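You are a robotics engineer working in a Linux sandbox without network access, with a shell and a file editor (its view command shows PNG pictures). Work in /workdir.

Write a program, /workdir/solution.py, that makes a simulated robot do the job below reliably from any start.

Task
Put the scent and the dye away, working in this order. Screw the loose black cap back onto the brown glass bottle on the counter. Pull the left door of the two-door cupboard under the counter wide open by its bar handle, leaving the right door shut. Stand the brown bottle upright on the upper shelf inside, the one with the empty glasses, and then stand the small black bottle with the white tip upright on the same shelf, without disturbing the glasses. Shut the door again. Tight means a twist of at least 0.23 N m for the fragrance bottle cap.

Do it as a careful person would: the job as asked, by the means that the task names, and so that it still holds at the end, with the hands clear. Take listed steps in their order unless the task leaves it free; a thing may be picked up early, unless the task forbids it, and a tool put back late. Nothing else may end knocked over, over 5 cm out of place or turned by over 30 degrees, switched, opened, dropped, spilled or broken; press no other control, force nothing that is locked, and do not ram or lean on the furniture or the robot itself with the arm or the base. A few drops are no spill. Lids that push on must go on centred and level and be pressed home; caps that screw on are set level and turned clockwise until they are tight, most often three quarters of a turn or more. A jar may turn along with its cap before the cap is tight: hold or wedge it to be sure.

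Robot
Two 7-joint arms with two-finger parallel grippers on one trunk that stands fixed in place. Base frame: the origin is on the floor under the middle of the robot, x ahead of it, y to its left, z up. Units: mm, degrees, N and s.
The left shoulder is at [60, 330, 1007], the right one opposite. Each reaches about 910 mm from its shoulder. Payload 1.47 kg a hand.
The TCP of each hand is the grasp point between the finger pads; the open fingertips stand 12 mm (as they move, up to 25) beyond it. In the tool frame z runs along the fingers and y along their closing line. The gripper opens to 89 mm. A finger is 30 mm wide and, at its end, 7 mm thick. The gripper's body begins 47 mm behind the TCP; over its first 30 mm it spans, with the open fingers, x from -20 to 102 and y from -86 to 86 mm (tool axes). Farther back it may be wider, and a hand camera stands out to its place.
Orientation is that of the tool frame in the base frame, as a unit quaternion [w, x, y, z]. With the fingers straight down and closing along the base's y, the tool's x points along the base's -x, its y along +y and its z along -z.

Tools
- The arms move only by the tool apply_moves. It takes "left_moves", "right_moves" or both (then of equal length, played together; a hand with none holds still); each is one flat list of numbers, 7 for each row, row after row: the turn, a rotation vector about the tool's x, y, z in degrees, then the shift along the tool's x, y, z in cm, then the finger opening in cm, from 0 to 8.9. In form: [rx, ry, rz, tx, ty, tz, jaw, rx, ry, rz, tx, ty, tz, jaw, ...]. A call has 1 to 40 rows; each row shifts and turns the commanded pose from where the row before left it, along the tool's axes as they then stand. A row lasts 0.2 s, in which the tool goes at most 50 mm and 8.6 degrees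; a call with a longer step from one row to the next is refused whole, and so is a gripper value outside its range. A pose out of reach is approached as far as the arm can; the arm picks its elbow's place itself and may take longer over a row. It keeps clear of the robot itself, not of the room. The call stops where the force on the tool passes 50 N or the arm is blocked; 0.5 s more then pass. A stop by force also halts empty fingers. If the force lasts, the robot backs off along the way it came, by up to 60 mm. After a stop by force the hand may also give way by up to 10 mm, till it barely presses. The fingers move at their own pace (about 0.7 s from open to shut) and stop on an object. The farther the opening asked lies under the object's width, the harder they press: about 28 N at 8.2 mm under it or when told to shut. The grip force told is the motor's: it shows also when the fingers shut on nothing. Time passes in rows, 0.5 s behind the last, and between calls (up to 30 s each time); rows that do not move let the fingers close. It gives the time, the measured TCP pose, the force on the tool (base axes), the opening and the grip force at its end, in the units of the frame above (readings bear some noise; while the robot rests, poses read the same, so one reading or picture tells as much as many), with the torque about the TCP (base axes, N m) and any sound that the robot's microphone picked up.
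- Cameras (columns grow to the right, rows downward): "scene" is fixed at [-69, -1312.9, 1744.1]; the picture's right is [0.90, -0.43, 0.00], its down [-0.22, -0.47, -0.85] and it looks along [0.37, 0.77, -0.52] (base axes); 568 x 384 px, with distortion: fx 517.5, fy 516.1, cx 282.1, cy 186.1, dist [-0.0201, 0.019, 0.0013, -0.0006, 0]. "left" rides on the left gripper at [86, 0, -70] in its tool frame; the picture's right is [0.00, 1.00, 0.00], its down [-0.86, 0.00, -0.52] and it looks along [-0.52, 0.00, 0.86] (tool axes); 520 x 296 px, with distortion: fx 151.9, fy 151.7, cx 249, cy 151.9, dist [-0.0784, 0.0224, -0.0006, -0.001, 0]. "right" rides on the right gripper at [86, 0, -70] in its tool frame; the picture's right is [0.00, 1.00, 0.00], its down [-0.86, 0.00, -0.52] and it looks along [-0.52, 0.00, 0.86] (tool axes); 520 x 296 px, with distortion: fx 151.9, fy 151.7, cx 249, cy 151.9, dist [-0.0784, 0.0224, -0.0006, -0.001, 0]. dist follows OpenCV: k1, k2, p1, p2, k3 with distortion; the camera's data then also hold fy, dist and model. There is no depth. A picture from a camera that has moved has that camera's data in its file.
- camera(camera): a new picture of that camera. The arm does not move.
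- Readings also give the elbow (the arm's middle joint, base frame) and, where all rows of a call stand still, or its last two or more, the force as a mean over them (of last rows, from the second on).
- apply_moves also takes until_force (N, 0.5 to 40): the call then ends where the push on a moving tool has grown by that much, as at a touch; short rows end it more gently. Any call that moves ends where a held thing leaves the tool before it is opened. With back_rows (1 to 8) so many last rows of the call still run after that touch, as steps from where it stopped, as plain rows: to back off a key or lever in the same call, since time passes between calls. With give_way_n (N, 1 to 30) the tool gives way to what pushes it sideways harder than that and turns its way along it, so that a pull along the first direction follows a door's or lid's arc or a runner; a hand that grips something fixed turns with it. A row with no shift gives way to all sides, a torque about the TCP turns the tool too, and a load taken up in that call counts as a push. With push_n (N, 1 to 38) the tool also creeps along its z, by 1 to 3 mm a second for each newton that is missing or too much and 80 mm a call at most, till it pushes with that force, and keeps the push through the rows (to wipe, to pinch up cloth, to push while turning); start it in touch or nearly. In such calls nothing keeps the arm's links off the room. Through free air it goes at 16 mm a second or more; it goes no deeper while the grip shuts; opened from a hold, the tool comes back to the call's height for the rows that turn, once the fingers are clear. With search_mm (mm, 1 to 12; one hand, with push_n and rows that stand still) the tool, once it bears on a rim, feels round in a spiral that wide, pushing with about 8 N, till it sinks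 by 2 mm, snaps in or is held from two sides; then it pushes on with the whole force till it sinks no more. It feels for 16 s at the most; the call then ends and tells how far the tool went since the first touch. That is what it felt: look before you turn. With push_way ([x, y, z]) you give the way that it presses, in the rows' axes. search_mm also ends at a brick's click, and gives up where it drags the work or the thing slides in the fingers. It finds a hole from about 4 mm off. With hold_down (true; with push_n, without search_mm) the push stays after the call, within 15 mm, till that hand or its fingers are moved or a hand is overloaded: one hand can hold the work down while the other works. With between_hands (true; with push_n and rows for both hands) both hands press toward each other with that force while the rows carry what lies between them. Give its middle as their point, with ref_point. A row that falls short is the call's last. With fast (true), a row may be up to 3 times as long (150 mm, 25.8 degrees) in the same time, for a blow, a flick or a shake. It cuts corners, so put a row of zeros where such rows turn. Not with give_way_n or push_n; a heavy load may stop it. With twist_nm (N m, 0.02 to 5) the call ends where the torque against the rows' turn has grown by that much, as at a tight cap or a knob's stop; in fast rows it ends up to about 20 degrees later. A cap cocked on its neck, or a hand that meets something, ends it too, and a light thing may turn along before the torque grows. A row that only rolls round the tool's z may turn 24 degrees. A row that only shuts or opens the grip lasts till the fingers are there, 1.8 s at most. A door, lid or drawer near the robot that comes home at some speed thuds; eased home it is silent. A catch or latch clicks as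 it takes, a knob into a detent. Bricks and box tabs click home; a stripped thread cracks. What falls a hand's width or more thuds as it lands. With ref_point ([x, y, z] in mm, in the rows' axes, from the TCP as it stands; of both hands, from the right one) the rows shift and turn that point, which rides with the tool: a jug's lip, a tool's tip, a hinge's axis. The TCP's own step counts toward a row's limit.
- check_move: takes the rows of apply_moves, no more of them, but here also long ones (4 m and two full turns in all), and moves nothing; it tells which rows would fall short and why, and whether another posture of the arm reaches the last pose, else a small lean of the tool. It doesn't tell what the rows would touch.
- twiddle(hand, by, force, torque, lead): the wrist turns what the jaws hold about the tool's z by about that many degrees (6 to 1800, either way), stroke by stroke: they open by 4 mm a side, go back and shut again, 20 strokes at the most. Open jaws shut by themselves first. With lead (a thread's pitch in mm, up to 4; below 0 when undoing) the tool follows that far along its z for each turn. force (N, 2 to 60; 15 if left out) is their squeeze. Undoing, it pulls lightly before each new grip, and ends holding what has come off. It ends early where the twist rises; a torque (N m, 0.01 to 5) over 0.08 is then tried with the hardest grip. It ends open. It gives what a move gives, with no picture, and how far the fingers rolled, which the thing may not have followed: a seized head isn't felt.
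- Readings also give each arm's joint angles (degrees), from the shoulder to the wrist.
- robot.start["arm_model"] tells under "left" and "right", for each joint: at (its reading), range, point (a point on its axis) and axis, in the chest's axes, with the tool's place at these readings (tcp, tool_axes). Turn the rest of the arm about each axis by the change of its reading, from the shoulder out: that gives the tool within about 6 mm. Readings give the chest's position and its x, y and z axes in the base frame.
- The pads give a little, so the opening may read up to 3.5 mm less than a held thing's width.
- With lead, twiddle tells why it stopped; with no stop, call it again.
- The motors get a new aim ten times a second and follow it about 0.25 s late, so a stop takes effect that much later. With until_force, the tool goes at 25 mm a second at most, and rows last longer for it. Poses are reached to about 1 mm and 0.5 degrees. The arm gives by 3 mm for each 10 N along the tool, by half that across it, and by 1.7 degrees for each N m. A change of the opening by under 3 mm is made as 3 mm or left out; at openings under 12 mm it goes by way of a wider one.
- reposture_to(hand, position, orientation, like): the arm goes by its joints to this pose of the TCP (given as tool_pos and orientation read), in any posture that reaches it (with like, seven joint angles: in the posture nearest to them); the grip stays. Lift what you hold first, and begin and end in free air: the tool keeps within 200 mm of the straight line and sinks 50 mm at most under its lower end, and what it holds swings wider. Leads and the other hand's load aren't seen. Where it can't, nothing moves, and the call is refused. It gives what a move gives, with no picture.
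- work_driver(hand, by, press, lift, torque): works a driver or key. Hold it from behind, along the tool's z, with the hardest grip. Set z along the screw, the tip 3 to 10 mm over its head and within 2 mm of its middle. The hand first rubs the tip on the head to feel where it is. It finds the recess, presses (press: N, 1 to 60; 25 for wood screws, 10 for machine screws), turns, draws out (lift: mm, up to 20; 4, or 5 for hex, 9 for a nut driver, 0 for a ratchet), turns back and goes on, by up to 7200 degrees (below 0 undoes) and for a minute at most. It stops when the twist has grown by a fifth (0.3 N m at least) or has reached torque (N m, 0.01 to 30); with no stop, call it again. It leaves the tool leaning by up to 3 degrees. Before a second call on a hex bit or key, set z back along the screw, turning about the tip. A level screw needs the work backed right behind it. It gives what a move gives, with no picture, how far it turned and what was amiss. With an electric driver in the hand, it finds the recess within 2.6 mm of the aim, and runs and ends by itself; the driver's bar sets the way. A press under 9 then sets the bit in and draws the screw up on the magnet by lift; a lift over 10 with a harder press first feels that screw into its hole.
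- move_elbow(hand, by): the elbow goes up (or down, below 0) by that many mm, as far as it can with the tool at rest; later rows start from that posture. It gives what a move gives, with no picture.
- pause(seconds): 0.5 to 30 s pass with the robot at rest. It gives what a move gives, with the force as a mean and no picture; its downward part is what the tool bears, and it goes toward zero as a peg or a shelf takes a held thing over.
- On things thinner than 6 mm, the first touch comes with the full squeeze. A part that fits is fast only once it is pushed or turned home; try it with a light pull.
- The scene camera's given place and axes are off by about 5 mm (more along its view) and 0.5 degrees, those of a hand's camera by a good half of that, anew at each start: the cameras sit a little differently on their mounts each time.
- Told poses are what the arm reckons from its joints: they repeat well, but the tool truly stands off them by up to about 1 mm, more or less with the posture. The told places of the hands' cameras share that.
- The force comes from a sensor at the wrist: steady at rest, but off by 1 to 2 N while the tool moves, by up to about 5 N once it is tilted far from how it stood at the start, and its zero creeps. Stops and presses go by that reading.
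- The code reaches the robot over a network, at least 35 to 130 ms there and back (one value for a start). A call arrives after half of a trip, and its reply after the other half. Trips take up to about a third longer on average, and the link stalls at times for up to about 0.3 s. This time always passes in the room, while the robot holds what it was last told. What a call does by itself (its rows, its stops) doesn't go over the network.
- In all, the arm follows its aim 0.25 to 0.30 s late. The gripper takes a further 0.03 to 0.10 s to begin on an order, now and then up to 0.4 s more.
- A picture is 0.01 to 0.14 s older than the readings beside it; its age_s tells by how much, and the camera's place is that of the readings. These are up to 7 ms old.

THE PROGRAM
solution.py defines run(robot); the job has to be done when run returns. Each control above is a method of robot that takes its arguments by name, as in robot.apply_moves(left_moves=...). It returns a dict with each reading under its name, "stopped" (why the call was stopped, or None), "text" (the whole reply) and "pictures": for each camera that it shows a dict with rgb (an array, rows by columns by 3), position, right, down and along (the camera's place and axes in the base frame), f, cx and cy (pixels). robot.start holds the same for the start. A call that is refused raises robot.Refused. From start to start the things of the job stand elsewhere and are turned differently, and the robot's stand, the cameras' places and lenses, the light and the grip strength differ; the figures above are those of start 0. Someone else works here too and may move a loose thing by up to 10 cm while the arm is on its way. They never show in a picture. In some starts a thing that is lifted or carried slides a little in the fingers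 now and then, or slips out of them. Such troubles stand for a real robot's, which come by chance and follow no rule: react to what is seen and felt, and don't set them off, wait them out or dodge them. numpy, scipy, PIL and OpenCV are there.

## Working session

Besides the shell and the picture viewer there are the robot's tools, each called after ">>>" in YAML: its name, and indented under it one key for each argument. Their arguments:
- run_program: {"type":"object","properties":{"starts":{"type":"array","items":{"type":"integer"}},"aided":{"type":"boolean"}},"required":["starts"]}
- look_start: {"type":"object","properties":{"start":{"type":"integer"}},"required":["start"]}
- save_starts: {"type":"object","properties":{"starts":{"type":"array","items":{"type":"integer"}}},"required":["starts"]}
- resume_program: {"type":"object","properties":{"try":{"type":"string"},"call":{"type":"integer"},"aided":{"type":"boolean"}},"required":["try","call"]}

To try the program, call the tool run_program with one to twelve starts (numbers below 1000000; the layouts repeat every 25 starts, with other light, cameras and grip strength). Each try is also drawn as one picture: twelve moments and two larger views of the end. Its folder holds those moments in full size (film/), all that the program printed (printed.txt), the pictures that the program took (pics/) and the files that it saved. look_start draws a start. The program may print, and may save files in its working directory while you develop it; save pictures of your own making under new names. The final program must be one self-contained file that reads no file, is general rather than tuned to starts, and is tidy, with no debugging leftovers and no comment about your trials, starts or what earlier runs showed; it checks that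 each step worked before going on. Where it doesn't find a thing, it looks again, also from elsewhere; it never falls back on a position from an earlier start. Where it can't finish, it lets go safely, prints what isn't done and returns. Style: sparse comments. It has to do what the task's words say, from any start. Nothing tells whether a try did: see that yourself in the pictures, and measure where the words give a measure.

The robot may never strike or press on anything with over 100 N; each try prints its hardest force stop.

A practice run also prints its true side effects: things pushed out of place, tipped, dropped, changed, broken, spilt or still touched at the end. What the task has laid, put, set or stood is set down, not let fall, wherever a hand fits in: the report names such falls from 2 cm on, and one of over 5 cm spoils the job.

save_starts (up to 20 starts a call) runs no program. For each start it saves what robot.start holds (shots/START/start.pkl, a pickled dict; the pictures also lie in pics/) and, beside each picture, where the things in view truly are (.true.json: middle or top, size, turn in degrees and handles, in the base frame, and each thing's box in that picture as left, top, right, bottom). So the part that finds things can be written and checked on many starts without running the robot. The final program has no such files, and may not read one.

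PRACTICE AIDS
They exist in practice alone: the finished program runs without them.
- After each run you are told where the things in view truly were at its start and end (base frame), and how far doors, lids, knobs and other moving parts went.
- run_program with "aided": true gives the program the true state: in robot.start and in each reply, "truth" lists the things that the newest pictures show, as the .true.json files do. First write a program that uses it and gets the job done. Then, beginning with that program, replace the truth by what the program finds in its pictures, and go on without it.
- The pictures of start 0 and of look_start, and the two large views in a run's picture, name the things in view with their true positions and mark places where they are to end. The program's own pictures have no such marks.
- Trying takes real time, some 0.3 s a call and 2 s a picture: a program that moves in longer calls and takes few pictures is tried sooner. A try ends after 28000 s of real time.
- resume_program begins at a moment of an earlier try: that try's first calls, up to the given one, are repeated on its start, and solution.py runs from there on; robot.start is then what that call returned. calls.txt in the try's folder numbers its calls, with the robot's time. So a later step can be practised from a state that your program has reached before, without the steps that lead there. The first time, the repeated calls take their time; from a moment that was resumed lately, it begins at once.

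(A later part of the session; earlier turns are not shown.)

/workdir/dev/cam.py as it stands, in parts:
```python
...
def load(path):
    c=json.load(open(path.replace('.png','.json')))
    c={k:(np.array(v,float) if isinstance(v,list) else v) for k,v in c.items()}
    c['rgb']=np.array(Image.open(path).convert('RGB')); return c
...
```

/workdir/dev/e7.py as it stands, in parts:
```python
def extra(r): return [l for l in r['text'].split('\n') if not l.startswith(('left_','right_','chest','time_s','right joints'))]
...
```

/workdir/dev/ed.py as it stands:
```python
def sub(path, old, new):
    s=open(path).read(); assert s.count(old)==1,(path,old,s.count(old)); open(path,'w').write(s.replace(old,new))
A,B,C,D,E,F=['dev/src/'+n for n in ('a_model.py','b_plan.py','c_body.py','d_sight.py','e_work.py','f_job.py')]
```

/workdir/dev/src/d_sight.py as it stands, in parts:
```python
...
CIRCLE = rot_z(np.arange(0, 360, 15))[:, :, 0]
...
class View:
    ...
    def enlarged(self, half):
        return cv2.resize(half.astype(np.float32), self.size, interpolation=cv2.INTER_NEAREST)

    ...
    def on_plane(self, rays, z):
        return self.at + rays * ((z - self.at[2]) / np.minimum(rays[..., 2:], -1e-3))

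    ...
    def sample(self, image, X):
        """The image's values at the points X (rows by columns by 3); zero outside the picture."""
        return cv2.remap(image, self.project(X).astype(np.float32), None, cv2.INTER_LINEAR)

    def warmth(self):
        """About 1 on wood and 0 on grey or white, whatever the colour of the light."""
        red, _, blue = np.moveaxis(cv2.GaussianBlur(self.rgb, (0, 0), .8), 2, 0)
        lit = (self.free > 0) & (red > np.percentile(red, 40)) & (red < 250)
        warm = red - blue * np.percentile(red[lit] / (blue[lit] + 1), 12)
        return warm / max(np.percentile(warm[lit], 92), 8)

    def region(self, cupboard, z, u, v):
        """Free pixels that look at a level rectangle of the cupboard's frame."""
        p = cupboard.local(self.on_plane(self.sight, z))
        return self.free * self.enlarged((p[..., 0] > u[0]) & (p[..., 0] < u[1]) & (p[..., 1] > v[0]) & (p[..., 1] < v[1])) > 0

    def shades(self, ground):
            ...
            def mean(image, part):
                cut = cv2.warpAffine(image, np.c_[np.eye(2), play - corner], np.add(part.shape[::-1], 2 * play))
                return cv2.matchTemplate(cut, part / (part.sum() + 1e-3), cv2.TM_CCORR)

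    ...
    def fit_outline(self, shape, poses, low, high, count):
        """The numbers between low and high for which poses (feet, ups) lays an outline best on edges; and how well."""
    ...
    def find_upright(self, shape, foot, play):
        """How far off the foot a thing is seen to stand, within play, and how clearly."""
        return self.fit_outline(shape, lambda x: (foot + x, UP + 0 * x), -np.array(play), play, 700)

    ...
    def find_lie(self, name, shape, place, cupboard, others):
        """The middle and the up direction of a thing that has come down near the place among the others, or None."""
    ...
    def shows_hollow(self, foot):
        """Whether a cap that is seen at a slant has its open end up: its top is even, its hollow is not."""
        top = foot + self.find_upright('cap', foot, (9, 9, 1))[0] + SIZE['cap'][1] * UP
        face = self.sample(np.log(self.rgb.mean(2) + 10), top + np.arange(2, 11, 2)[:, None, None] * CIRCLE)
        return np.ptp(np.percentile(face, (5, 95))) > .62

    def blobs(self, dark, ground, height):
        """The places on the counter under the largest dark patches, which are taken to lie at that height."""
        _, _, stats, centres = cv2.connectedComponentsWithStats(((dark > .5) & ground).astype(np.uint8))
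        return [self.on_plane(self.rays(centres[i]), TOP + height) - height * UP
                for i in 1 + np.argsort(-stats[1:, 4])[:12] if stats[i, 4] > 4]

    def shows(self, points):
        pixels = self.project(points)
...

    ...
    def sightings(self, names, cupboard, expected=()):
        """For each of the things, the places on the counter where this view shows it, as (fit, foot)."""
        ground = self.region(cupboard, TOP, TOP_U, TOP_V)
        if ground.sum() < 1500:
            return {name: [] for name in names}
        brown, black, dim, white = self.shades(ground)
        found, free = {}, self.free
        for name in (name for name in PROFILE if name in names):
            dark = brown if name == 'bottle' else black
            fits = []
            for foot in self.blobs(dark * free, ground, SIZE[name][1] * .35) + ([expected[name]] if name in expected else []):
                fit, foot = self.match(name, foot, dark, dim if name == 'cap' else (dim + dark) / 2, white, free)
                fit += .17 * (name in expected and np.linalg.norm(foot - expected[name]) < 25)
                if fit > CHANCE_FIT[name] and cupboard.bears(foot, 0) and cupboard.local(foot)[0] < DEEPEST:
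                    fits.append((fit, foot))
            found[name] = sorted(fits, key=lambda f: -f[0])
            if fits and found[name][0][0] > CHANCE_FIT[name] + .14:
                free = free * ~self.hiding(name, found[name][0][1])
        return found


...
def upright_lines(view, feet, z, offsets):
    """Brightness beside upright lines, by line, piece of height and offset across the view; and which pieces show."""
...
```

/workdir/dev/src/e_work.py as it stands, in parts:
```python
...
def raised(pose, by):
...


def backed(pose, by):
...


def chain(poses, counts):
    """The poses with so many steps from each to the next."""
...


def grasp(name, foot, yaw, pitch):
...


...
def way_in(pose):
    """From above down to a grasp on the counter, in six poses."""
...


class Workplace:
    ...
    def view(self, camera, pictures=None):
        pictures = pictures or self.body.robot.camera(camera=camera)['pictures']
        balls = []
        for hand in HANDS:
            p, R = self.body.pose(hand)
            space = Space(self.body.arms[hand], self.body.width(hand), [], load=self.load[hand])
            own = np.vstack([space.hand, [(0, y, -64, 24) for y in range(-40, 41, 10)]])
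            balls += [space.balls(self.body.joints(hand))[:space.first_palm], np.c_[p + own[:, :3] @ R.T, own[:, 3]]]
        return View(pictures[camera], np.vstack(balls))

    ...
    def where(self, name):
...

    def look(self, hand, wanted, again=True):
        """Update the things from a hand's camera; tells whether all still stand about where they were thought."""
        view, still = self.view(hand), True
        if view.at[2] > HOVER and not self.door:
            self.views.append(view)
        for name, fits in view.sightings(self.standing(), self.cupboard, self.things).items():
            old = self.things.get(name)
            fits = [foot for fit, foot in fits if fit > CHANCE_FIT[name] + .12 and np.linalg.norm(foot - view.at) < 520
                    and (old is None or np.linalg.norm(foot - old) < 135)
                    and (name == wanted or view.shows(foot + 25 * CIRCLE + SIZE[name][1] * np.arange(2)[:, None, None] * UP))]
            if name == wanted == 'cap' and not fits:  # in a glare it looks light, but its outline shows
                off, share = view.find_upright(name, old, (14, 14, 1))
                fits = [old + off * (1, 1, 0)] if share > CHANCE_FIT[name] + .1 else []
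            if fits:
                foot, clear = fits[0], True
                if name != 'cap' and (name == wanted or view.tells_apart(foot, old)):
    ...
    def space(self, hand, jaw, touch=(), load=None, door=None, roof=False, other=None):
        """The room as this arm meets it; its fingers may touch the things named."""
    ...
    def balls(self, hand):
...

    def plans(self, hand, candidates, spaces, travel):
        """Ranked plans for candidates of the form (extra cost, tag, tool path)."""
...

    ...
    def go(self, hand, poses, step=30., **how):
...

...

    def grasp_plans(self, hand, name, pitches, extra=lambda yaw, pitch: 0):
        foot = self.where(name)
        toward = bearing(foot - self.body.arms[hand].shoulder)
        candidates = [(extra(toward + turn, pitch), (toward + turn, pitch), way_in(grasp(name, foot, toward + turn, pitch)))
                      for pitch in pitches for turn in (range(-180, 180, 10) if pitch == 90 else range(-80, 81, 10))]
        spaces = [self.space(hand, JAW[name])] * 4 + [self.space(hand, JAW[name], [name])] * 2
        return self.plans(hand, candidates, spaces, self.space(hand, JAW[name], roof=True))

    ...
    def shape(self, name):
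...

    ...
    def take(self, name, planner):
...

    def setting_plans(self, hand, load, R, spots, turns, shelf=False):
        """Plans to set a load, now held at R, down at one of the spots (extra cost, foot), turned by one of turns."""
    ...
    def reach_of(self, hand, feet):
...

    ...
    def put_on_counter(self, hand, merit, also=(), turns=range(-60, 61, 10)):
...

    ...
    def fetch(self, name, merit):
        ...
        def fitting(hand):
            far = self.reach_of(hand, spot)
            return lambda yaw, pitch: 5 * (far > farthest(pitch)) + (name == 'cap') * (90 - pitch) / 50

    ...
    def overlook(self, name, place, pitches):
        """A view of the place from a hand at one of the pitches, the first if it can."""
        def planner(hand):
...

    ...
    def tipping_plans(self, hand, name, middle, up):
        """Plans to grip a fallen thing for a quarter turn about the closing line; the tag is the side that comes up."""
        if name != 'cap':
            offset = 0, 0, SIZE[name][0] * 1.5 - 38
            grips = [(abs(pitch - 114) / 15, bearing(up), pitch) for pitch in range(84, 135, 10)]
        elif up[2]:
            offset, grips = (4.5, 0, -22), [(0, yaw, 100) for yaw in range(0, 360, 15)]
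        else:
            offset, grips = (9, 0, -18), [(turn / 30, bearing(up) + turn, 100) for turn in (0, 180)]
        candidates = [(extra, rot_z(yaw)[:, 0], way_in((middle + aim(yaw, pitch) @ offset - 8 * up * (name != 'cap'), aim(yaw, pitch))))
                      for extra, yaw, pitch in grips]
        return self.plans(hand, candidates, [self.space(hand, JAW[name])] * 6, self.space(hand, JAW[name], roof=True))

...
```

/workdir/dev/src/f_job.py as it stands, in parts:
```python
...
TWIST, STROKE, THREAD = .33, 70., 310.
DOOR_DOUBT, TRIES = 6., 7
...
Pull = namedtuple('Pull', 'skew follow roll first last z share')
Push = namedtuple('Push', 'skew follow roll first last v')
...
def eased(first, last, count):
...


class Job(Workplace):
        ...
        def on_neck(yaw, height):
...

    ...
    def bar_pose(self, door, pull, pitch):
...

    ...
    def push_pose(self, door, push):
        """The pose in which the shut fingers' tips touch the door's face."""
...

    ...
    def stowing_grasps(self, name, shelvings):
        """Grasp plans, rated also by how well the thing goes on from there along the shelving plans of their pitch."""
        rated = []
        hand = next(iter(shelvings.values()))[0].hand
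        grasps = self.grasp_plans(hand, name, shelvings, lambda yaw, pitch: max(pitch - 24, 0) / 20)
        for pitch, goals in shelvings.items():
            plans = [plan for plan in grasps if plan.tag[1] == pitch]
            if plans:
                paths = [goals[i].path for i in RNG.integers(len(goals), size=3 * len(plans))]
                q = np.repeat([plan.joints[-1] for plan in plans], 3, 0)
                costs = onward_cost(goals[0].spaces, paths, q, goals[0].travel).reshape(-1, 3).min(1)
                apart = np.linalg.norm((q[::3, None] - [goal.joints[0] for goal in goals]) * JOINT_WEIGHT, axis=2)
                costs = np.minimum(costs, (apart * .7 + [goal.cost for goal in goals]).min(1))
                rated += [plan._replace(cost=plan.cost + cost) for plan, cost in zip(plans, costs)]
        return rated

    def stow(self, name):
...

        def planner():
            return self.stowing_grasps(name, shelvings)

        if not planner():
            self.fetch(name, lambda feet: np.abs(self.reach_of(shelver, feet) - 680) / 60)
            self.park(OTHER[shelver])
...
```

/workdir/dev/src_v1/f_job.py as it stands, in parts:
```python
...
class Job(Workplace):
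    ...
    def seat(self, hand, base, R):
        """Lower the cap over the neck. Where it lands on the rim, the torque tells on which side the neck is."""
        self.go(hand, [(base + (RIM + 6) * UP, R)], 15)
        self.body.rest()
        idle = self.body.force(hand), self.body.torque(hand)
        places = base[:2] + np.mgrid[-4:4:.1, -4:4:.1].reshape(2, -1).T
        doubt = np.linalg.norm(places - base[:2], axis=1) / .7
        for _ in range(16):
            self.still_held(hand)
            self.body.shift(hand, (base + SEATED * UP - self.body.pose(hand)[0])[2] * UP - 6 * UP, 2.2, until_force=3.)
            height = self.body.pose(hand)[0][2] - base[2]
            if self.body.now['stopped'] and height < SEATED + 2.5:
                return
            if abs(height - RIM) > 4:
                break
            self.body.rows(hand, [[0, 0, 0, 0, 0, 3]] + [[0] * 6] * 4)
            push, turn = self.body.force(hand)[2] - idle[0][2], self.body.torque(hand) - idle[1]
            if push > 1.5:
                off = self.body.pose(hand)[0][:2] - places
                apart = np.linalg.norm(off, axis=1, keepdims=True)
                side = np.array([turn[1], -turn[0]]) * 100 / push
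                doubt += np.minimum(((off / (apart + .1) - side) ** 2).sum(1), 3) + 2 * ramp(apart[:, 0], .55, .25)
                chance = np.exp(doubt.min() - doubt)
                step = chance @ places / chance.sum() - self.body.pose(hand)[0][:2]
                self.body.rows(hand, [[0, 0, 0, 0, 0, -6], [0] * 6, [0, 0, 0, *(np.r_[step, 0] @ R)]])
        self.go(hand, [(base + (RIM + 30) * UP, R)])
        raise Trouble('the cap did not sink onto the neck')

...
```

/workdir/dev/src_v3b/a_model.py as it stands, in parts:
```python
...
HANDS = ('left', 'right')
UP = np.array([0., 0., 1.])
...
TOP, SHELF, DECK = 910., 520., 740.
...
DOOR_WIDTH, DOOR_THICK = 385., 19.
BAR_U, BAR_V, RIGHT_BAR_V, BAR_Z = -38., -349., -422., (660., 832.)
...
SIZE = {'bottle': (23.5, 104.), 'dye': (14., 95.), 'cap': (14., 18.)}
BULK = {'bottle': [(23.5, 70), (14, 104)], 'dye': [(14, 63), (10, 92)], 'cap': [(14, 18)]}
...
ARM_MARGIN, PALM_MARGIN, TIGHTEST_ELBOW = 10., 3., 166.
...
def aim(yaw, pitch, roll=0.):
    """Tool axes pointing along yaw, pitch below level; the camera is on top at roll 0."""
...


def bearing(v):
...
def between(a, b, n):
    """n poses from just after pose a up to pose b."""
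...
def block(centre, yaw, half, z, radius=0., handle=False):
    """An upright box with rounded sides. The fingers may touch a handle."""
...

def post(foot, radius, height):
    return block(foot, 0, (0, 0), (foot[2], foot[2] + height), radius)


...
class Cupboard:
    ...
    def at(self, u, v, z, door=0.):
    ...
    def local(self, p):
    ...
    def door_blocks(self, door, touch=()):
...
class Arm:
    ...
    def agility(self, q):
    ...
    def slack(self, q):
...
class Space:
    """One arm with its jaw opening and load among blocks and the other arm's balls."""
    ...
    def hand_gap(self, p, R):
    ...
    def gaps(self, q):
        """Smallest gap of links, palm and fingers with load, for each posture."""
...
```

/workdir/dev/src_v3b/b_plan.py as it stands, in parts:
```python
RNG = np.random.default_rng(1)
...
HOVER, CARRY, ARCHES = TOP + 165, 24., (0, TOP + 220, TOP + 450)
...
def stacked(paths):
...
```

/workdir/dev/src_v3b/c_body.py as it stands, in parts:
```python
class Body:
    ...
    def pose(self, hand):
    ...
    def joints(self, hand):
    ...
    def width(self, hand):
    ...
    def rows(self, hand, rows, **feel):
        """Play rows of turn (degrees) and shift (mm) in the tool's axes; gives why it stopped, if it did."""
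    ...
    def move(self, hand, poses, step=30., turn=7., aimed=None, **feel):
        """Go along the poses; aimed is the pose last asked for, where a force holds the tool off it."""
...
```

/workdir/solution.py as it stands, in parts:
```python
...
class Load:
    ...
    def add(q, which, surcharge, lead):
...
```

```bash
cd /workdir && cat dev/mk.sh && dev/mk.sh && awk 'length>120 {print FILENAME":"FNR": "length}' dev/src/*.py | wc -l && awk 'length>120 {print FILENAME":"FNR": "$0}' dev/src/*.py | cut -c9- ; python3 -m pyflakes solution.py 2>&1 | head; python3 - <<'E'
import re,ast
s=open('/workdir/solution.py').read(); t=ast.parse(s)
names=set()
for n in ast.walk(t):
    if isinstance(n,(ast.FunctionDef,ast.ClassDef)): names.add(n.name)
for n in t.body:
    if isinstance(n,ast.Assign):
        for x in ast.walk(n.targets[0]):
            if isinstance(x,ast.Name): names.add(x.id)
for n in ast.walk(t):
    if isinstance(n,ast.Attribute) and isinstance(n.ctx,ast.Store): names.add(n.attr)
print([n for n in names if len(re.findall(r'\b'+n+r'\b',s))<2])
E
```

```text
#!/bin/bash
# usage: mk.sh [extra files]
cd /workdir; cat dev/src/*.py "$@" > solution.py; python3 -c "import runpy; runpy.run_path('solution.py')['run']" && wc -l solution.py; python3 -m pyflakes solution.py 2>/dev/null | head
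2054 solution.py
55
a_model.py:283:         pairs = [(self.link == link, link - 3, ARM_MARGIN) for link in range(4, 8)] + [(self.link >= 5, 0, -2 * ARM_MARGIN)]
b_plan.py:11:     return np.c_[np.exp(-gaps / (25, 15, 12)) * (1.5, 1, 1), np.exp(-arm.slack(q) / 12), 2 * np.exp(-arm.agility(q) / .05)]
b_plan.py:34:     """Tool paths from the poses p0, R0 to the poses p1, R1 that arch toward the height and are steep at the lower end."""
b_plan.py:99:             add(Q[:, -1], which[rows], .3 * cost + number * (.7 if travel.load else .1), lambda i: list(zip(X[rows[i]], M[rows[i]])))
b_plan.py:172:             goals = nodes[RNG.integers(len(nodes), size=30)] + RNG.normal(0, .5, (30, 7)) * RNG.uniform(.2, 1.3, (30, 1))
c_body.py:67:         """Take the arm along a joint path, by rows where its posture stays near, else by its joints; False if it strays."""
c_body.py:79:             count = np.argmin(np.r_[(space.gaps(np.array(ahead)) > needed[at + 1:][:len(ahead)]).all(1), 0]) if ahead else 0
d_sight.py:98:         bent = np.stack([x * g + 2 * p1 * x * y + p2 * (r + 2 * x * x), y * g + p1 * (r + 2 * y * y) + 2 * p2 * x * y], -1)
d_sight.py:115:         return self.free * self.enlarged((p[..., 0] > u[0]) & (p[..., 0] < u[1]) & (p[..., 1] > v[0]) & (p[..., 1] < v[1])) > 0
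d_sight.py:120:         glare = cv2.medianBlur(np.where(ground, np.clip(ratio[..., 1], 1, 2.5) * 100, 100).astype(np.uint8), 31) / np.float32(100)
d_sight.py:165:             score = np.prod([(np.abs(mean(shade * free, part)) / np.maximum(mean(free, part), .8)) ** (weight / sum(weights))
d_sight.py:259:             for foot in self.blobs(dark * free, ground, SIZE[name][1] * .35) + ([expected[name]] if name in expected else []):
d_sight.py:282:         inner, outer = (cv2.boxFilter(turned, -1, tuple(map(int, box + k)), normalize=False, borderType=0) for k in (0, 12))
d_sight.py:309:         along = np.arange(limits[1 - axis][0] + 20, 170 if axis and side else limits[1 - axis][1] - 40, 12 if axis else 20)
d_sight.py:366:     count, labels = cv2.connectedComponents(cv2.morphologyEx(solid[0].astype(np.uint8), cv2.MORPH_OPEN, np.ones((3, 3))))
d_sight.py:380:     X = feet[:, None, None] + np.linspace(*z, 24)[:, None, None] * UP + np.array(offsets)[:, None] * across[:, None, None]
d_sight.py:382:     light, free = (view.sample(image, X).reshape(len(feet), 4, 6, -1) for image in (np.log(view.rgb.mean(2) + 10), view.free))
d_sight.py:396:     left, right, gap = (cupboard.at(u, v + shifts, 0) for u, v in ((BAR_U, BAR_V), (BAR_U, RIGHT_BAR_V), (0, -DOOR_WIDTH)))
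e_work.py:118:                     and (name == wanted or view.shows(foot + 25 * CIRCLE + SIZE[name][1] * np.arange(2)[:, None, None] * UP))]
e_work.py:125:                     off, share = view.find_upright(self.shape(name), foot, (14, 14, 1) if name == wanted else (26, 26, 1))
e_work.py:144:         blocks = self.cupboard.blocks() + self.cupboard.door_blocks(self.door if door is None else door, touch) + self.clutter
e_work.py:148:                 blocks += [block(foot, 0, (0, 0), (foot[2], foot[2] + z), r + margin, name in touch) for r, z in BULK[name]]
e_work.py:156:         return Space(self.body.arms[hand], self.body.width(hand), [], load=self.load[hand]).balls(self.body.joints(hand))
e_work.py:228:             candidates = [(abs(shift) / 200, None, [(spot + (0, shift, 0), aim(yaw, pitch, roll))]) for shift in (-70, 0, 70)
e_work.py:235:         candidates = [(extra(toward + turn, pitch), (toward + turn, pitch), way_in(grasp(name, foot, toward + turn, pitch)))
e_work.py:301:         slips, share = self.view(hand).fit_outline(self.shape(load.name), poses, (-2, -14, -1, -2), (48, 34, 1, 2), 1500)
e_work.py:324:                     candidates.append((extra, foot, chain([entry, raised(down, 30), down, backed(down, 70), raised(entry, 20)],
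e_work.py:431:         hand = self.take(name, lambda: [plan for hand in hands for plan in self.grasp_plans(hand, name, pitches, fitting(hand))])
e_work.py:470:             lie = self.overlook(name, place, (59, 45, 30)).find_lie(name, self.shape(name), place, self.cupboard, self.things)
e_work.py:488:         candidates = [(extra, rot_z(yaw)[:, 0], way_in((middle + aim(yaw, pitch) @ offset - 8 * up * (name != 'cap'), aim(yaw, pitch))))
e_work.py:505:             return np.abs(self.reach_of(hand, feet) - 590) / 80 + 4 * (inward > 65) + np.linalg.norm(feet - middle, axis=-1) / 600
f_job.py:3: RIM, SEATED, CAP_GRIP = 100., 90., 115.  # above the bottle's foot: the cap's lower edge on the rim and in the neck; the TCP
f_job.py:34:                 candidates.append((0, turn, way_in(pose) + chain([pose, last, raised(last, HOVER - pose[0][2])], (6, 2))[1:]))
f_job.py:105:                 yaws = bearing(R[:, 0]) + turn + np.r_[np.linspace(0, back, 10), np.linspace(back, back - THREAD, 11)[1:]]
f_job.py:106:                 candidates.append((abs(turn) / 90, back, [on_neck(yaws[0], RIM + 30)] + [on_neck(yaw, SEATED) for yaw in yaws]))
f_job.py:159:         """Lower the cap till a light pull finds it in the neck. On the rim, the torque tells on which side the neck is."""
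f_job.py:163:             touched = self.body.shift(hand, (base[2] + SEATED - 14 - self.body.pose(hand)[0][2]) * UP, 2.2, until_force=3.)
f_job.py:196:             candidates.append((0, (yaw, pitch, height), chain([raised(backed(pose, 170), 110), backed(pose, 110), pose], (3, 3))))
f_job.py:207:         grips = [(toward + turn, pitch, height) for turn in range(-70, 71, 10) for pitch in (3, 8, 13, 18) for height in (32, 42)]
f_job.py:236:                 foot = np.r_[(shoulder + (home - shoulder) * min(distance / self.reach_of(helper, home), 1))[:2], TOP + CARRY]
f_job.py:262:         candidates = [(0, None, chain([(top + 55 * UP, aim(yaw, 90)), (top, aim(yaw, 90))], (1,))) for yaw in range(0, 360, 15)]
f_job.py:270:         """Turn by strokes till the cap resists, then by small steps till it bears the twist at rest; ends gripping it."""
f_job.py:297:         pulls += [Pull(skew, follow, roll, first, last, 765, .4) for skew in (-45, -30, -15, 0, 15, 30, 45) for follow in (0, .3, .6, 1)
f_job.py:301:             angles = self.door + (end - self.door) * np.r_[np.linspace(0, share, 4), [share] * 2, np.linspace(share, 1, 7)]
f_job.py:314:         hands = sorted(HANDS, key=lambda hand: self.reach_of(hand, bar) + 150 * (hand == 'left'))  # the door swings to the left
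f_job.py:349:                 self.go(hand, [self.bar_pose(angle, pull, pitch) for angle in eased(self.door, free, int(12 + 8 * share))],
f_job.py:384:         pushes = [Push(skew, follow, roll, first, last, v) for skew in (-30, 0, 30) for follow in (.4, 1) for roll in (0, 180)
f_job.py:393:         return self.plans(hand, candidates, [travel] + [self.space(hand, 0, ['door'], door=angle) for angle in (*angles[1:], end)],
f_job.py:404:                 self.go(hand, [self.push_pose(angle, push) for angle in eased(self.door + DOOR_DOUBT + 6, max(end, 5), 36)])
f_job.py:406:                 self.door = np.clip(-90 - bearing(self.cupboard.local(self.body.pose(hand)[0] + 25 * self.body.pose(hand)[1][:, 2])), 1, 94)
f_job.py:407:             firm = not end and self.body.move(hand, [self.push_pose(angle, push) for angle in (0, -6)], 4, until_force=10.)
f_job.py:408:             if firm and self.cupboard.local(self.body.pose(hand)[0])[0] > self.cupboard.local(self.push_pose(0, push)[0])[0] - 9:
f_job.py:416:         spots = [((load.name == 'bottle') * (.6 - abs(v + 215) / 170 + .3 * (u < 110)) + .2 * (u < 90), self.cupboard.at(u, v, SHELF))
f_job.py:418:         return self.setting_plans(hand, load, R, spots, self.cupboard.yaw - bearing(R[:, 2]) + np.arange(-45, 46, 9), True)
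f_job.py:471:             end = max(ends, key=lambda end: space.hand_gap(*map(np.array, zip(*between(back, end, 6)))).min() + end[0][2] / 20)
python3.13: No module named pyflakes
[]
```

```bash
cd /workdir && cp -r dev/src dev/src_v4 && python3 - <<'E'
exec(open('dev/ed.py').read())
sub(A, """        pairs = [(self.link == link, link - 3, ARM_MARGIN) for link in range(4, 8)] + [(self.link >= 5, 0, -2 * ARM_MARGIN)]
        for a, below, spare in pairs:
""", """        pairs = [(self.link == link, link - 3, ARM_MARGIN) for link in range(4, 8)]
        for a, below, spare in pairs + [(self.link >= 5, 0, -2 * ARM_MARGIN)]:
""")
sub(B, """    return np.c_[np.exp(-gaps / (25, 15, 12)) * (1.5, 1, 1), np.exp(-arm.slack(q) / 12), 2 * np.exp(-arm.agility(q) / .05)]
""", """    return np.exp(-np.c_[gaps / (25, 15, 12), arm.slack(q) / 12, arm.agility(q) / .05]) * (1.5, 1, 1, 1, 2)
""")
sub(B, "Tool paths from the poses p0, R0 to the poses p1, R1 that arch toward the height and are steep at the lower end.", "Tool paths from the poses p0, R0 to p1, R1 that arch toward the height and are steep at the lower end.")
sub(B, """            add(Q[:, -1], which[rows], .3 * cost + number * (.7 if travel.load else .1), lambda i: list(zip(X[rows[i]], M[rows[i]])))
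""", """            surcharge = .3 * cost + number * (.7 if travel.load else .1)
            add(Q[:, -1], which[rows], surcharge, lambda i: list(zip(X[rows[i]], M[rows[i]])))
""")
sub(B, """            goals = nodes[RNG.integers(len(nodes), size=30)] + RNG.normal(0, .5, (30, 7)) * RNG.uniform(.2, 1.3, (30, 1))
""", """            goals = nodes[RNG.integers(len(nodes), size=30)]
            goals += RNG.normal(0, .5, (30, 7)) * RNG.uniform(.2, 1.3, (30, 1))
""")
sub(C, "Take the arm along a joint path, by rows where its posture stays near, else by its joints; False if it strays.", "Run along a joint path, by rows where the posture stays near, else by the joints; False if it strays.")
sub(C, """            count = np.argmin(np.r_[(space.gaps(np.array(ahead)) > needed[at + 1:][:len(ahead)]).all(1), 0]) if ahead else 0
""", """            clear = (space.gaps(np.array(ahead)) > needed[at + 1:][:len(ahead)]).all(1) if ahead else []
            count = np.argmin(np.r_[clear, 0])
""")
sub(D, """        bent = np.stack([x * g + 2 * p1 * x * y + p2 * (r + 2 * x * x), y * g + p1 * (r + 2 * y * y) + 2 * p2 * x * y], -1)
""", """        bent = np.stack([x * g + 2 * p1 * x * y + p2 * (r + 2 * x * x),
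                         y * g + 2 * p2 * x * y + p1 * (r + 2 * y * y)], -1)
""")
sub(D, """        p = cupboard.local(self.on_plane(self.sight, z))
        return self.free * self.enlarged((p[..., 0] > u[0]) & (p[..., 0] < u[1]) & (p[..., 1] > v[0]) & (p[..., 1] < v[1])) > 0
""", """        p = cupboard.local(self.on_plane(self.sight, z))[..., :2]
        return self.free * self.enlarged(((p > (u[0], v[0])) & (p < (u[1], v[1]))).all(2)) > 0
""")
sub(D, """        glare = cv2.medianBlur(np.where(ground, np.clip(ratio[..., 1], 1, 2.5) * 100, 100).astype(np.uint8), 31) / np.float32(100)
""", """        percent = np.where(ground, np.clip(ratio[..., 1], 1, 2.5) * 100, 100).astype(np.uint8)
        glare = cv2.medianBlur(percent, 31) / np.float32(100)
""")
sub(D, """            score = np.prod([(np.abs(mean(shade * free, part)) / np.maximum(mean(free, part), .8)) ** (weight / sum(weights))
                             for (shade, part), weight in zip(parts, weights) if weight], 0)
""", """            score = 1.
            for (shade, part), weight in zip(parts, np.divide(weights, sum(weights))):
                if weight:
                    score *= (np.abs(mean(shade * free, part)) / np.maximum(mean(free, part), .8)) ** weight
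""")
sub(D, """            fits = []
            for foot in self.blobs(dark * free, ground, SIZE[name][1] * .35) + ([expected[name]] if name in expected else []):
""", """            fits, guesses = [], self.blobs(dark * free, ground, SIZE[name][1] * .35)
            for foot in guesses + ([expected[name]] if name in expected else []):
""")
sub(D, """        inner, outer = (cv2.boxFilter(turned, -1, tuple(map(int, box + k)), normalize=False, borderType=0) for k in (0, 12))
""", """        inner, outer = (cv2.boxFilter(turned, -1, tuple(map(int, size)), normalize=False, borderType=0)
                        for size in (box, box + 12))
""")
sub(D, """        along = np.arange(limits[1 - axis][0] + 20, 170 if axis and side else limits[1 - axis][1] - 40, 12 if axis else 20)
""", """        first, last = limits[1 - axis]
        along = np.arange(first + 20, 170 if axis and side else last - 40, 12 if axis else 20)
""")
sub(D, """    count, labels = cv2.connectedComponents(cv2.morphologyEx(solid[0].astype(np.uint8), cv2.MORPH_OPEN, np.ones((3, 3))))
""", """    footprints = cv2.morphologyEx(solid[0].astype(np.uint8), cv2.MORPH_OPEN, np.ones((3, 3)))
    count, labels = cv2.connectedComponents(footprints)
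""")
sub(D, """    X = feet[:, None, None] + np.linspace(*z, 24)[:, None, None] * UP + np.array(offsets)[:, None] * across[:, None, None]
    X = X.reshape(len(feet), -1, 3)
    light, free = (view.sample(image, X).reshape(len(feet), 4, 6, -1) for image in (np.log(view.rgb.mean(2) + 10), view.free))
""", """    X = feet[:, None] + np.array(offsets)[:, None] * across[:, None]
    X = (X[:, None] + np.linspace(*z, 24)[:, None, None] * UP).reshape(len(feet), -1, 3)
    light, free = (view.sample(image, X).reshape(len(feet), 4, 6, -1) for image in (view.brightness(), view.free))
""")
sub(D, """self.sample(np.log(self.rgb.mean(2) + 10), top""", """self.sample(self.brightness(), top""")
sub(D, """    def warmth(self):""", """    def brightness(self):
        return np.log(self.rgb.mean(2) + 10)

    def warmth(self):""")
sub(D, """    left, right, gap = (cupboard.at(u, v + shifts, 0) for u, v in ((BAR_U, BAR_V), (BAR_U, RIGHT_BAR_V), (0, -DOOR_WIDTH)))
    light, shown = upright_lines(view, gap, (560, 850), (-4, 0, 4))
""", """    left, right = (cupboard.at(BAR_U, v + shifts, 0) for v in (BAR_V, RIGHT_BAR_V))
    light, shown = upright_lines(view, cupboard.at(0, shifts - DOOR_WIDTH, 0), (560, 850), (-4, 0, 4))
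""")
sub(E, """            old = self.things.get(name)
""", """            old, ends = self.things.get(name), np.array([25 * CIRCLE, 25 * CIRCLE + SIZE[name][1] * UP])
""")
sub(E, """view.shows(foot + 25 * CIRCLE + SIZE[name][1] * np.arange(2)[:, None, None] * UP))]""", """view.shows(foot + ends))]""")
sub(E, """                    off, share = view.find_upright(self.shape(name), foot, (14, 14, 1) if name == wanted else (26, 26, 1))
""", """                    play = 14 if name == wanted else 26
                    off, share = view.find_upright(self.shape(name), foot, (play, play, 1))
""")
sub(E, """        blocks = self.cupboard.blocks() + self.cupboard.door_blocks(self.door if door is None else door, touch) + self.clutter
""", """        door = self.door if door is None else door
        blocks = self.cupboard.blocks() + self.cupboard.door_blocks(door, touch) + self.clutter
""")
sub(E, """                blocks += [block(foot, 0, (0, 0), (foot[2], foot[2] + z), r + margin, name in touch) for r, z in BULK[name]]
""", """                blocks += [post(foot, radius + margin, height, name in touch) for radius, height in BULK[name]]
""")
sub(A, """def post(foot, radius, height):
    return block(foot, 0, (0, 0), (foot[2], foot[2] + height), radius)""", """def post(foot, radius, height, handle=False):
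    return block(foot, 0, (0, 0), (foot[2], foot[2] + height), radius, handle)""")
sub(E, """        return Space(self.body.arms[hand], self.body.width(hand), [], load=self.load[hand]).balls(self.body.joints(hand))
""", """        space = Space(self.body.arms[hand], self.body.width(hand), [], load=self.load[hand])
        return space.balls(self.body.joints(hand))
""")
sub(E, """            candidates = [(abs(shift) / 200, None, [(spot + (0, shift, 0), aim(yaw, pitch, roll))]) for shift in (-70, 0, 70)
                          for yaw in (-40, 0, 40) for pitch in (50, 70, 90) for roll in range(0, 360, 90)]
""", """            candidates = [(abs(shift) / 200, None, [(spot + (0, shift, 0), aim(yaw, pitch, roll))])
                          for shift in (-70, 0, 70) for yaw in (-40, 0, 40)
                          for pitch in (50, 70, 90) for roll in range(0, 360, 90)]
""")
sub(E, """        candidates = [(extra(toward + turn, pitch), (toward + turn, pitch), way_in(grasp(name, foot, toward + turn, pitch)))
                      for pitch in pitches for turn in (range(-180, 180, 10) if pitch == 90 else range(-80, 81, 10))]
""", """        candidates = [(extra(pitch), pitch, way_in(grasp(name, foot, toward + turn, pitch)))
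                      for pitch in pitches for turn in (range(-180, 180, 10) if pitch == 90 else range(-80, 81, 10))]
""")
sub(E, """    def grasp_plans(self, hand, name, pitches, extra=lambda yaw, pitch: 0):
""", """    def grasp_plans(self, hand, name, pitches, extra):
        \"\"\"Plans to grasp a thing from all sides, tagged with their pitch; extra gives the cost of a pitch.\"\"\"
""")
sub(E, "return lambda yaw, pitch: 5 * (far", "return lambda pitch: 5 * (far")
sub(F, "shelvings, lambda yaw, pitch: max(", "shelvings, lambda pitch: max(")
sub(F, "if plan.tag[1] == pitch]", "if plan.tag == pitch]")
sub(E, """        slips, share = self.view(hand).fit_outline(self.shape(load.name), poses, (-2, -14, -1, -2), (48, 34, 1, 2), 1500)
""", """        limits = (-2, -14, -1, -2), (48, 34, 1, 2)
        slips, share = self.view(hand).fit_outline(self.shape(load.name), poses, *limits, 1500)
""")
sub(E, """                    candidates.append((extra, foot, chain([entry, raised(down, 30), down, backed(down, 70), raised(entry, 20)],
                                                          (5, 1, 2, 4))))
""", """                    stops = [entry, raised(down, 30), down, backed(down, 70), raised(entry, 20)]
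                    candidates.append((extra, foot, chain(stops, (5, 1, 2, 4))))
""")
sub(E, """        hand = self.take(name, lambda: [plan for hand in hands for plan in self.grasp_plans(hand, name, pitches, fitting(hand))])
        self.put_on_counter(hand, elsewhere)
""", """        def planner():
            return [plan for hand in hands for plan in self.grasp_plans(hand, name, pitches, fitting(hand))]

        self.put_on_counter(self.take(name, planner), elsewhere)
""")
sub(E, """            lie = self.overlook(name, place, (59, 45, 30)).find_lie(name, self.shape(name), place, self.cupboard, self.things)
""", """            view = self.overlook(name, place, (59, 45, 30))
            lie = view.find_lie(name, self.shape(name), place, self.cupboard, self.things)
""")
sub(E, """            offset = 0, 0, SIZE[name][0] * 1.5 - 38
""", """            middle, offset = middle - 8 * up, (0, 0, SIZE[name][0] * 1.5 - 38)
""")
sub(E, """way_in((middle + aim(yaw, pitch) @ offset - 8 * up * (name != 'cap'), aim(yaw, pitch))))""", """way_in((middle + aim(yaw, pitch) @ offset, aim(yaw, pitch))))""")
sub(E, """            return np.abs(self.reach_of(hand, feet) - 590) / 80 + 4 * (inward > 65) + np.linalg.norm(feet - middle, axis=-1) / 600
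""", """            way = np.linalg.norm(feet - middle, axis=-1)
            return np.abs(self.reach_of(hand, feet) - 590) / 80 + 4 * (inward > 65) + way / 600
""")
sub(F, """RIM, SEATED, CAP_GRIP = 100., 90., 115.  # above the bottle's foot: the cap's lower edge on the rim and in the neck; the TCP
""", """# Above the bottle's foot: the cap's lower edge on the rim and in the neck, and the TCP that grips the cap.
RIM, SEATED, CAP_GRIP = 100., 90., 115.
""")
sub(F, """                candidates.append((0, turn, way_in(pose) + chain([pose, last, raised(last, HOVER - pose[0][2])], (6, 2))[1:]))
""", """                way_out = chain([pose, last, raised(last, HOVER - pose[0][2])], (6, 2))
                candidates.append((0, turn, way_in(pose) + way_out[1:]))
""")
sub(F, """                yaws = bearing(R[:, 0]) + turn + np.r_[np.linspace(0, back, 10), np.linspace(back, back - THREAD, 11)[1:]]
                candidates.append((abs(turn) / 90, back, [on_neck(yaws[0], RIM + 30)] + [on_neck(yaw, SEATED) for yaw in yaws]))
""", """                yaw = bearing(R[:, 0]) + turn
                rolls = np.r_[np.linspace(0, back, 10), np.linspace(back, back - THREAD, 11)[1:]]
                path = [on_neck(yaw, RIM + 30)] + [on_neck(yaw + roll, SEATED) for roll in rolls]
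                candidates.append((abs(turn) / 90, back, path))
""")
sub(F, "Lower the cap till a light pull finds it in the neck. On the rim, the torque tells on which side the neck is.", "Lower the cap till a light pull finds it in the neck. On the rim, the torque tells where the neck is.")
sub(F, """            touched = self.body.shift(hand, (base[2] + SEATED - 14 - self.body.pose(hand)[0][2]) * UP, 2.2, until_force=3.)
""", """            height = self.body.pose(hand)[0][2] - base[2]
            touched = self.body.shift(hand, (SEATED - 14 - height) * UP, 2.2, until_force=3.)
""")
sub(F, """            candidates.append((0, (yaw, pitch, height), chain([raised(backed(pose, 170), 110), backed(pose, 110), pose], (3, 3))))
""", """            stops = [raised(backed(pose, 170), 110), backed(pose, 110), pose]
            candidates.append((0, (yaw, pitch, height), chain(stops, (3, 3))))
""")
sub(F, """        grips = [(toward + turn, pitch, height) for turn in range(-70, 71, 10) for pitch in (3, 8, 13, 18) for height in (32, 42)]
""", """        grips = [(toward + turn, pitch, height)
                 for turn in range(-70, 71, 10) for pitch in (3, 8, 13, 18) for height in (32, 42)]
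""")
sub(F, """                foot = np.r_[(shoulder + (home - shoulder) * min(distance / self.reach_of(helper, home), 1))[:2], TOP + CARRY]
""", """                share = min(distance / self.reach_of(helper, home), 1)
                foot = np.r_[(shoulder + (home - shoulder) * share)[:2], TOP + CARRY]
""")
sub(F, """        candidates = [(0, None, chain([(top + 55 * UP, aim(yaw, 90)), (top, aim(yaw, 90))], (1,))) for yaw in range(0, 360, 15)]
""", """        candidates = [(0, None, [(top + 55 * UP, aim(yaw, 90)), (top, aim(yaw, 90))]) for yaw in range(0, 360, 15)]
""")
sub(F, "Turn by strokes till the cap resists, then by small steps till it bears the twist at rest; ends gripping it.", "Turn by strokes till the cap resists, then by small steps till it bears the twist; ends gripping it.")
sub(F, """        pulls += [Pull(skew, follow, roll, first, last, 765, .4) for skew in (-45, -30, -15, 0, 15, 30, 45) for follow in (0, .3, .6, 1)
                  for first, last in ((20, 20), (40, 40), (40, 52)) for roll in (0, 180)]
""", """        pulls += [Pull(skew, follow, roll, first, last, 765, .4) for skew in range(-45, 46, 15)
                  for follow in (0, .3, .6, 1) for first, last in ((20, 20), (40, 40), (40, 52)) for roll in (0, 180)]
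""")
sub(F, """            angles = self.door + (end - self.door) * np.r_[np.linspace(0, share, 4), [share] * 2, np.linspace(share, 1, 7)]
""", """            shares = np.r_[np.linspace(0, share, 4), share, share, np.linspace(share, 1, 7)]
            angles = self.door + (end - self.door) * shares
""")
sub(F, """        hands = sorted(HANDS, key=lambda hand: self.reach_of(hand, bar) + 150 * (hand == 'left'))  # the door swings to the left
""", """        hands = sorted(HANDS, key=lambda hand: self.reach_of(hand, bar) + 150 * (hand == 'left'))  # it swings left
""")
sub(F, """            try:
                self.go(hand, [self.bar_pose(angle, pull, pitch) for angle in eased(self.door, free, int(12 + 8 * share))],
                        45, aimed=aimed)
""", """            arc = [self.bar_pose(angle, pull, pitch) for angle in eased(self.door, free, int(12 + 8 * share))]
            try:
                self.go(hand, arc, 45, aimed=aimed)
""")
sub(F, """        pushes = [Push(skew, follow, roll, first, last, v) for skew in (-30, 0, 30) for follow in (.4, 1) for roll in (0, 180)
                  for first in (30, 50, 70, 88) for last in (15, 38) for v in (-200, -290)]
""", """        pushes = [Push(skew, follow, roll, first, last, v) for skew in (-30, 0, 30) for follow in (.4, 1)
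                  for roll in (0, 180) for first in (30, 50, 70, 88) for last in (15, 38) for v in (-200, -290)]
""")
sub(F, """        return self.plans(hand, candidates, [travel] + [self.space(hand, 0, ['door'], door=angle) for angle in (*angles[1:], end)],
                          travel)
""", """        spaces = [self.space(hand, 0, ['door'], door=angle) for angle in (*angles[1:], end)]
        return self.plans(hand, candidates, [travel] + spaces, travel)
""")
sub(F, """            try:
                self.go(hand, [self.push_pose(angle, push) for angle in eased(self.door + DOOR_DOUBT + 6, max(end, 5), 36)])
            finally:
                self.door = np.clip(-90 - bearing(self.cupboard.local(self.body.pose(hand)[0] + 25 * self.body.pose(hand)[1][:, 2])), 1, 94)
            firm = not end and self.body.move(hand, [self.push_pose(angle, push) for angle in (0, -6)], 4, until_force=10.)
            if firm and self.cupboard.local(self.body.pose(hand)[0])[0] > self.cupboard.local(self.push_pose(0, push)[0])[0] - 9:
                self.door = 0.
""", """            arc = [self.push_pose(angle, push) for angle in eased(self.door + DOOR_DOUBT + 6, max(end, 5), 36)]
            try:
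                self.go(hand, arc)
            finally:
                tips = self.cupboard.local(backed(self.body.pose(hand), -25)[0])
                self.door = np.clip(-90 - bearing(tips), 1, 94)
            home = self.push_pose(0, push)
            firm = not end and self.body.move(hand, [home, self.push_pose(-6, push)], 4, until_force=10.)
            if firm and self.cupboard.local(self.body.pose(hand)[0])[0] > self.cupboard.local(home[0])[0] - 9:
                self.door = 0.
""")
sub(F, """        spots = [((load.name == 'bottle') * (.6 - abs(v + 215) / 170 + .3 * (u < 110)) + .2 * (u < 90), self.cupboard.at(u, v, SHELF))
                 for v in range(-115, -316, -40) for u in (75, 105, 135)]
        return self.setting_plans(hand, load, R, spots, self.cupboard.yaw - bearing(R[:, 2]) + np.arange(-45, 46, 9), True)
""", """        def cost(u, v):  # the bottle leaves room for the dye
            return (load.name == 'bottle') * (.6 - abs(v + 215) / 170 + .3 * (u < 110)) + .2 * (u < 90)

        spots = [(cost(u, v), self.cupboard.at(u, v, SHELF)) for v in range(-115, -316, -40) for u in (75, 105, 135)]
        turns = self.cupboard.yaw - bearing(R[:, 2]) + np.arange(-45, 46, 9)
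        return self.setting_plans(hand, load, R, spots, turns, True)
""")
sub(F, """            end = max(ends, key=lambda end: space.hand_gap(*map(np.array, zip(*between(back, end, 6)))).min() + end[0][2] / 20)
            self.go(hand, [back, end], 20)
""", """            P, R = stacked([between(back, end, 6) for end in ends])
            room = [space.hand_gap(*way).min() for way in zip(P, R)]
            self.go(hand, [back, ends[np.argmax(room + P[:, -1, 2] / 20)]], 20)
""")
E
awk 'length>120 {print FILENAME":"FNR": "$0}' dev/src/*.py | cut -c9-; dev/mk.sh; grep -n "grasp_plans\|\.tag\[" dev/src/*.py | cut -c1-150
```

```text
2093 solution.py
dev/src/e_work.py:236:    def grasp_plans(self, hand, name, pitches, extra):
dev/src/e_work.py:349:        foot = self.stand_up(hand, plan.tag[2])
dev/src/e_work.py:438:            return [plan for hand in hands for plan in self.grasp_plans(hand, name, pitches, fitting(hand))]
dev/src/f_job.py:222:                              for yaw in hold.tag[0] + STROKE / 2 + np.arange(-30, 31, 15)]
dev/src/f_job.py:439:        grasps = self.grasp_plans(hand, name, shelvings, lambda pitch: max(pitch - 24, 0) / 20)
```

```bash
cd /workdir; ls; ls dev dev/src; wc -l dev/src/*.py solution.py; cat dev/mk.sh
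```

```text
__pycache__
dev
pics
runs
shots
solution.py
start0
dev:
a.png
b.png
base.py
cam.py
crop.py
dbg.py
e1.py
e10.py
e11.py
e12.py
e13.py
e14.py
e15.py
e2.py
e3.py
e4.py
e5.py
e6.py
e7.py
e8.py
e9.py
ed.py
kin.py
kin0.py
list.py
looks.py
m0.png
m1.png
m2.png
mk.sh
mock.py
mont.py
moves.py
moves2.py
ns.py
off.py
outl.py
ov.py
spheres.py
src
src_v1
src_v2
src_v3
src_v3b
src_v4
summ.py
t.py
t10.py
t11.py
t12.py
t13.py
t2.py
t3.py
t4.py
t5.py
t6.py
t7.py
t8.py
t9.py
x_move.py
x_self.py
x_tip.py

dev/src:
a_model.py
b_plan.py
c_body.py
d_sight.py
e_work.py
f_job.py
   318 dev/src/a_model.py
   176 dev/src/b_plan.py
   100 dev/src/c_body.py
   412 dev/src/d_sight.py
   539 dev/src/e_work.py
   548 dev/src/f_job.py
  2093 solution.py
  4186 total
#!/bin/bash
# usage: mk.sh [extra files]
cd /workdir; cat dev/src/*.py "$@" > solution.py; python3 -c "import runpy; runpy.run_path('solution.py')['run']" && wc -l solution.py; python3 -m pyflakes solution.py 2>/dev/null | head
```

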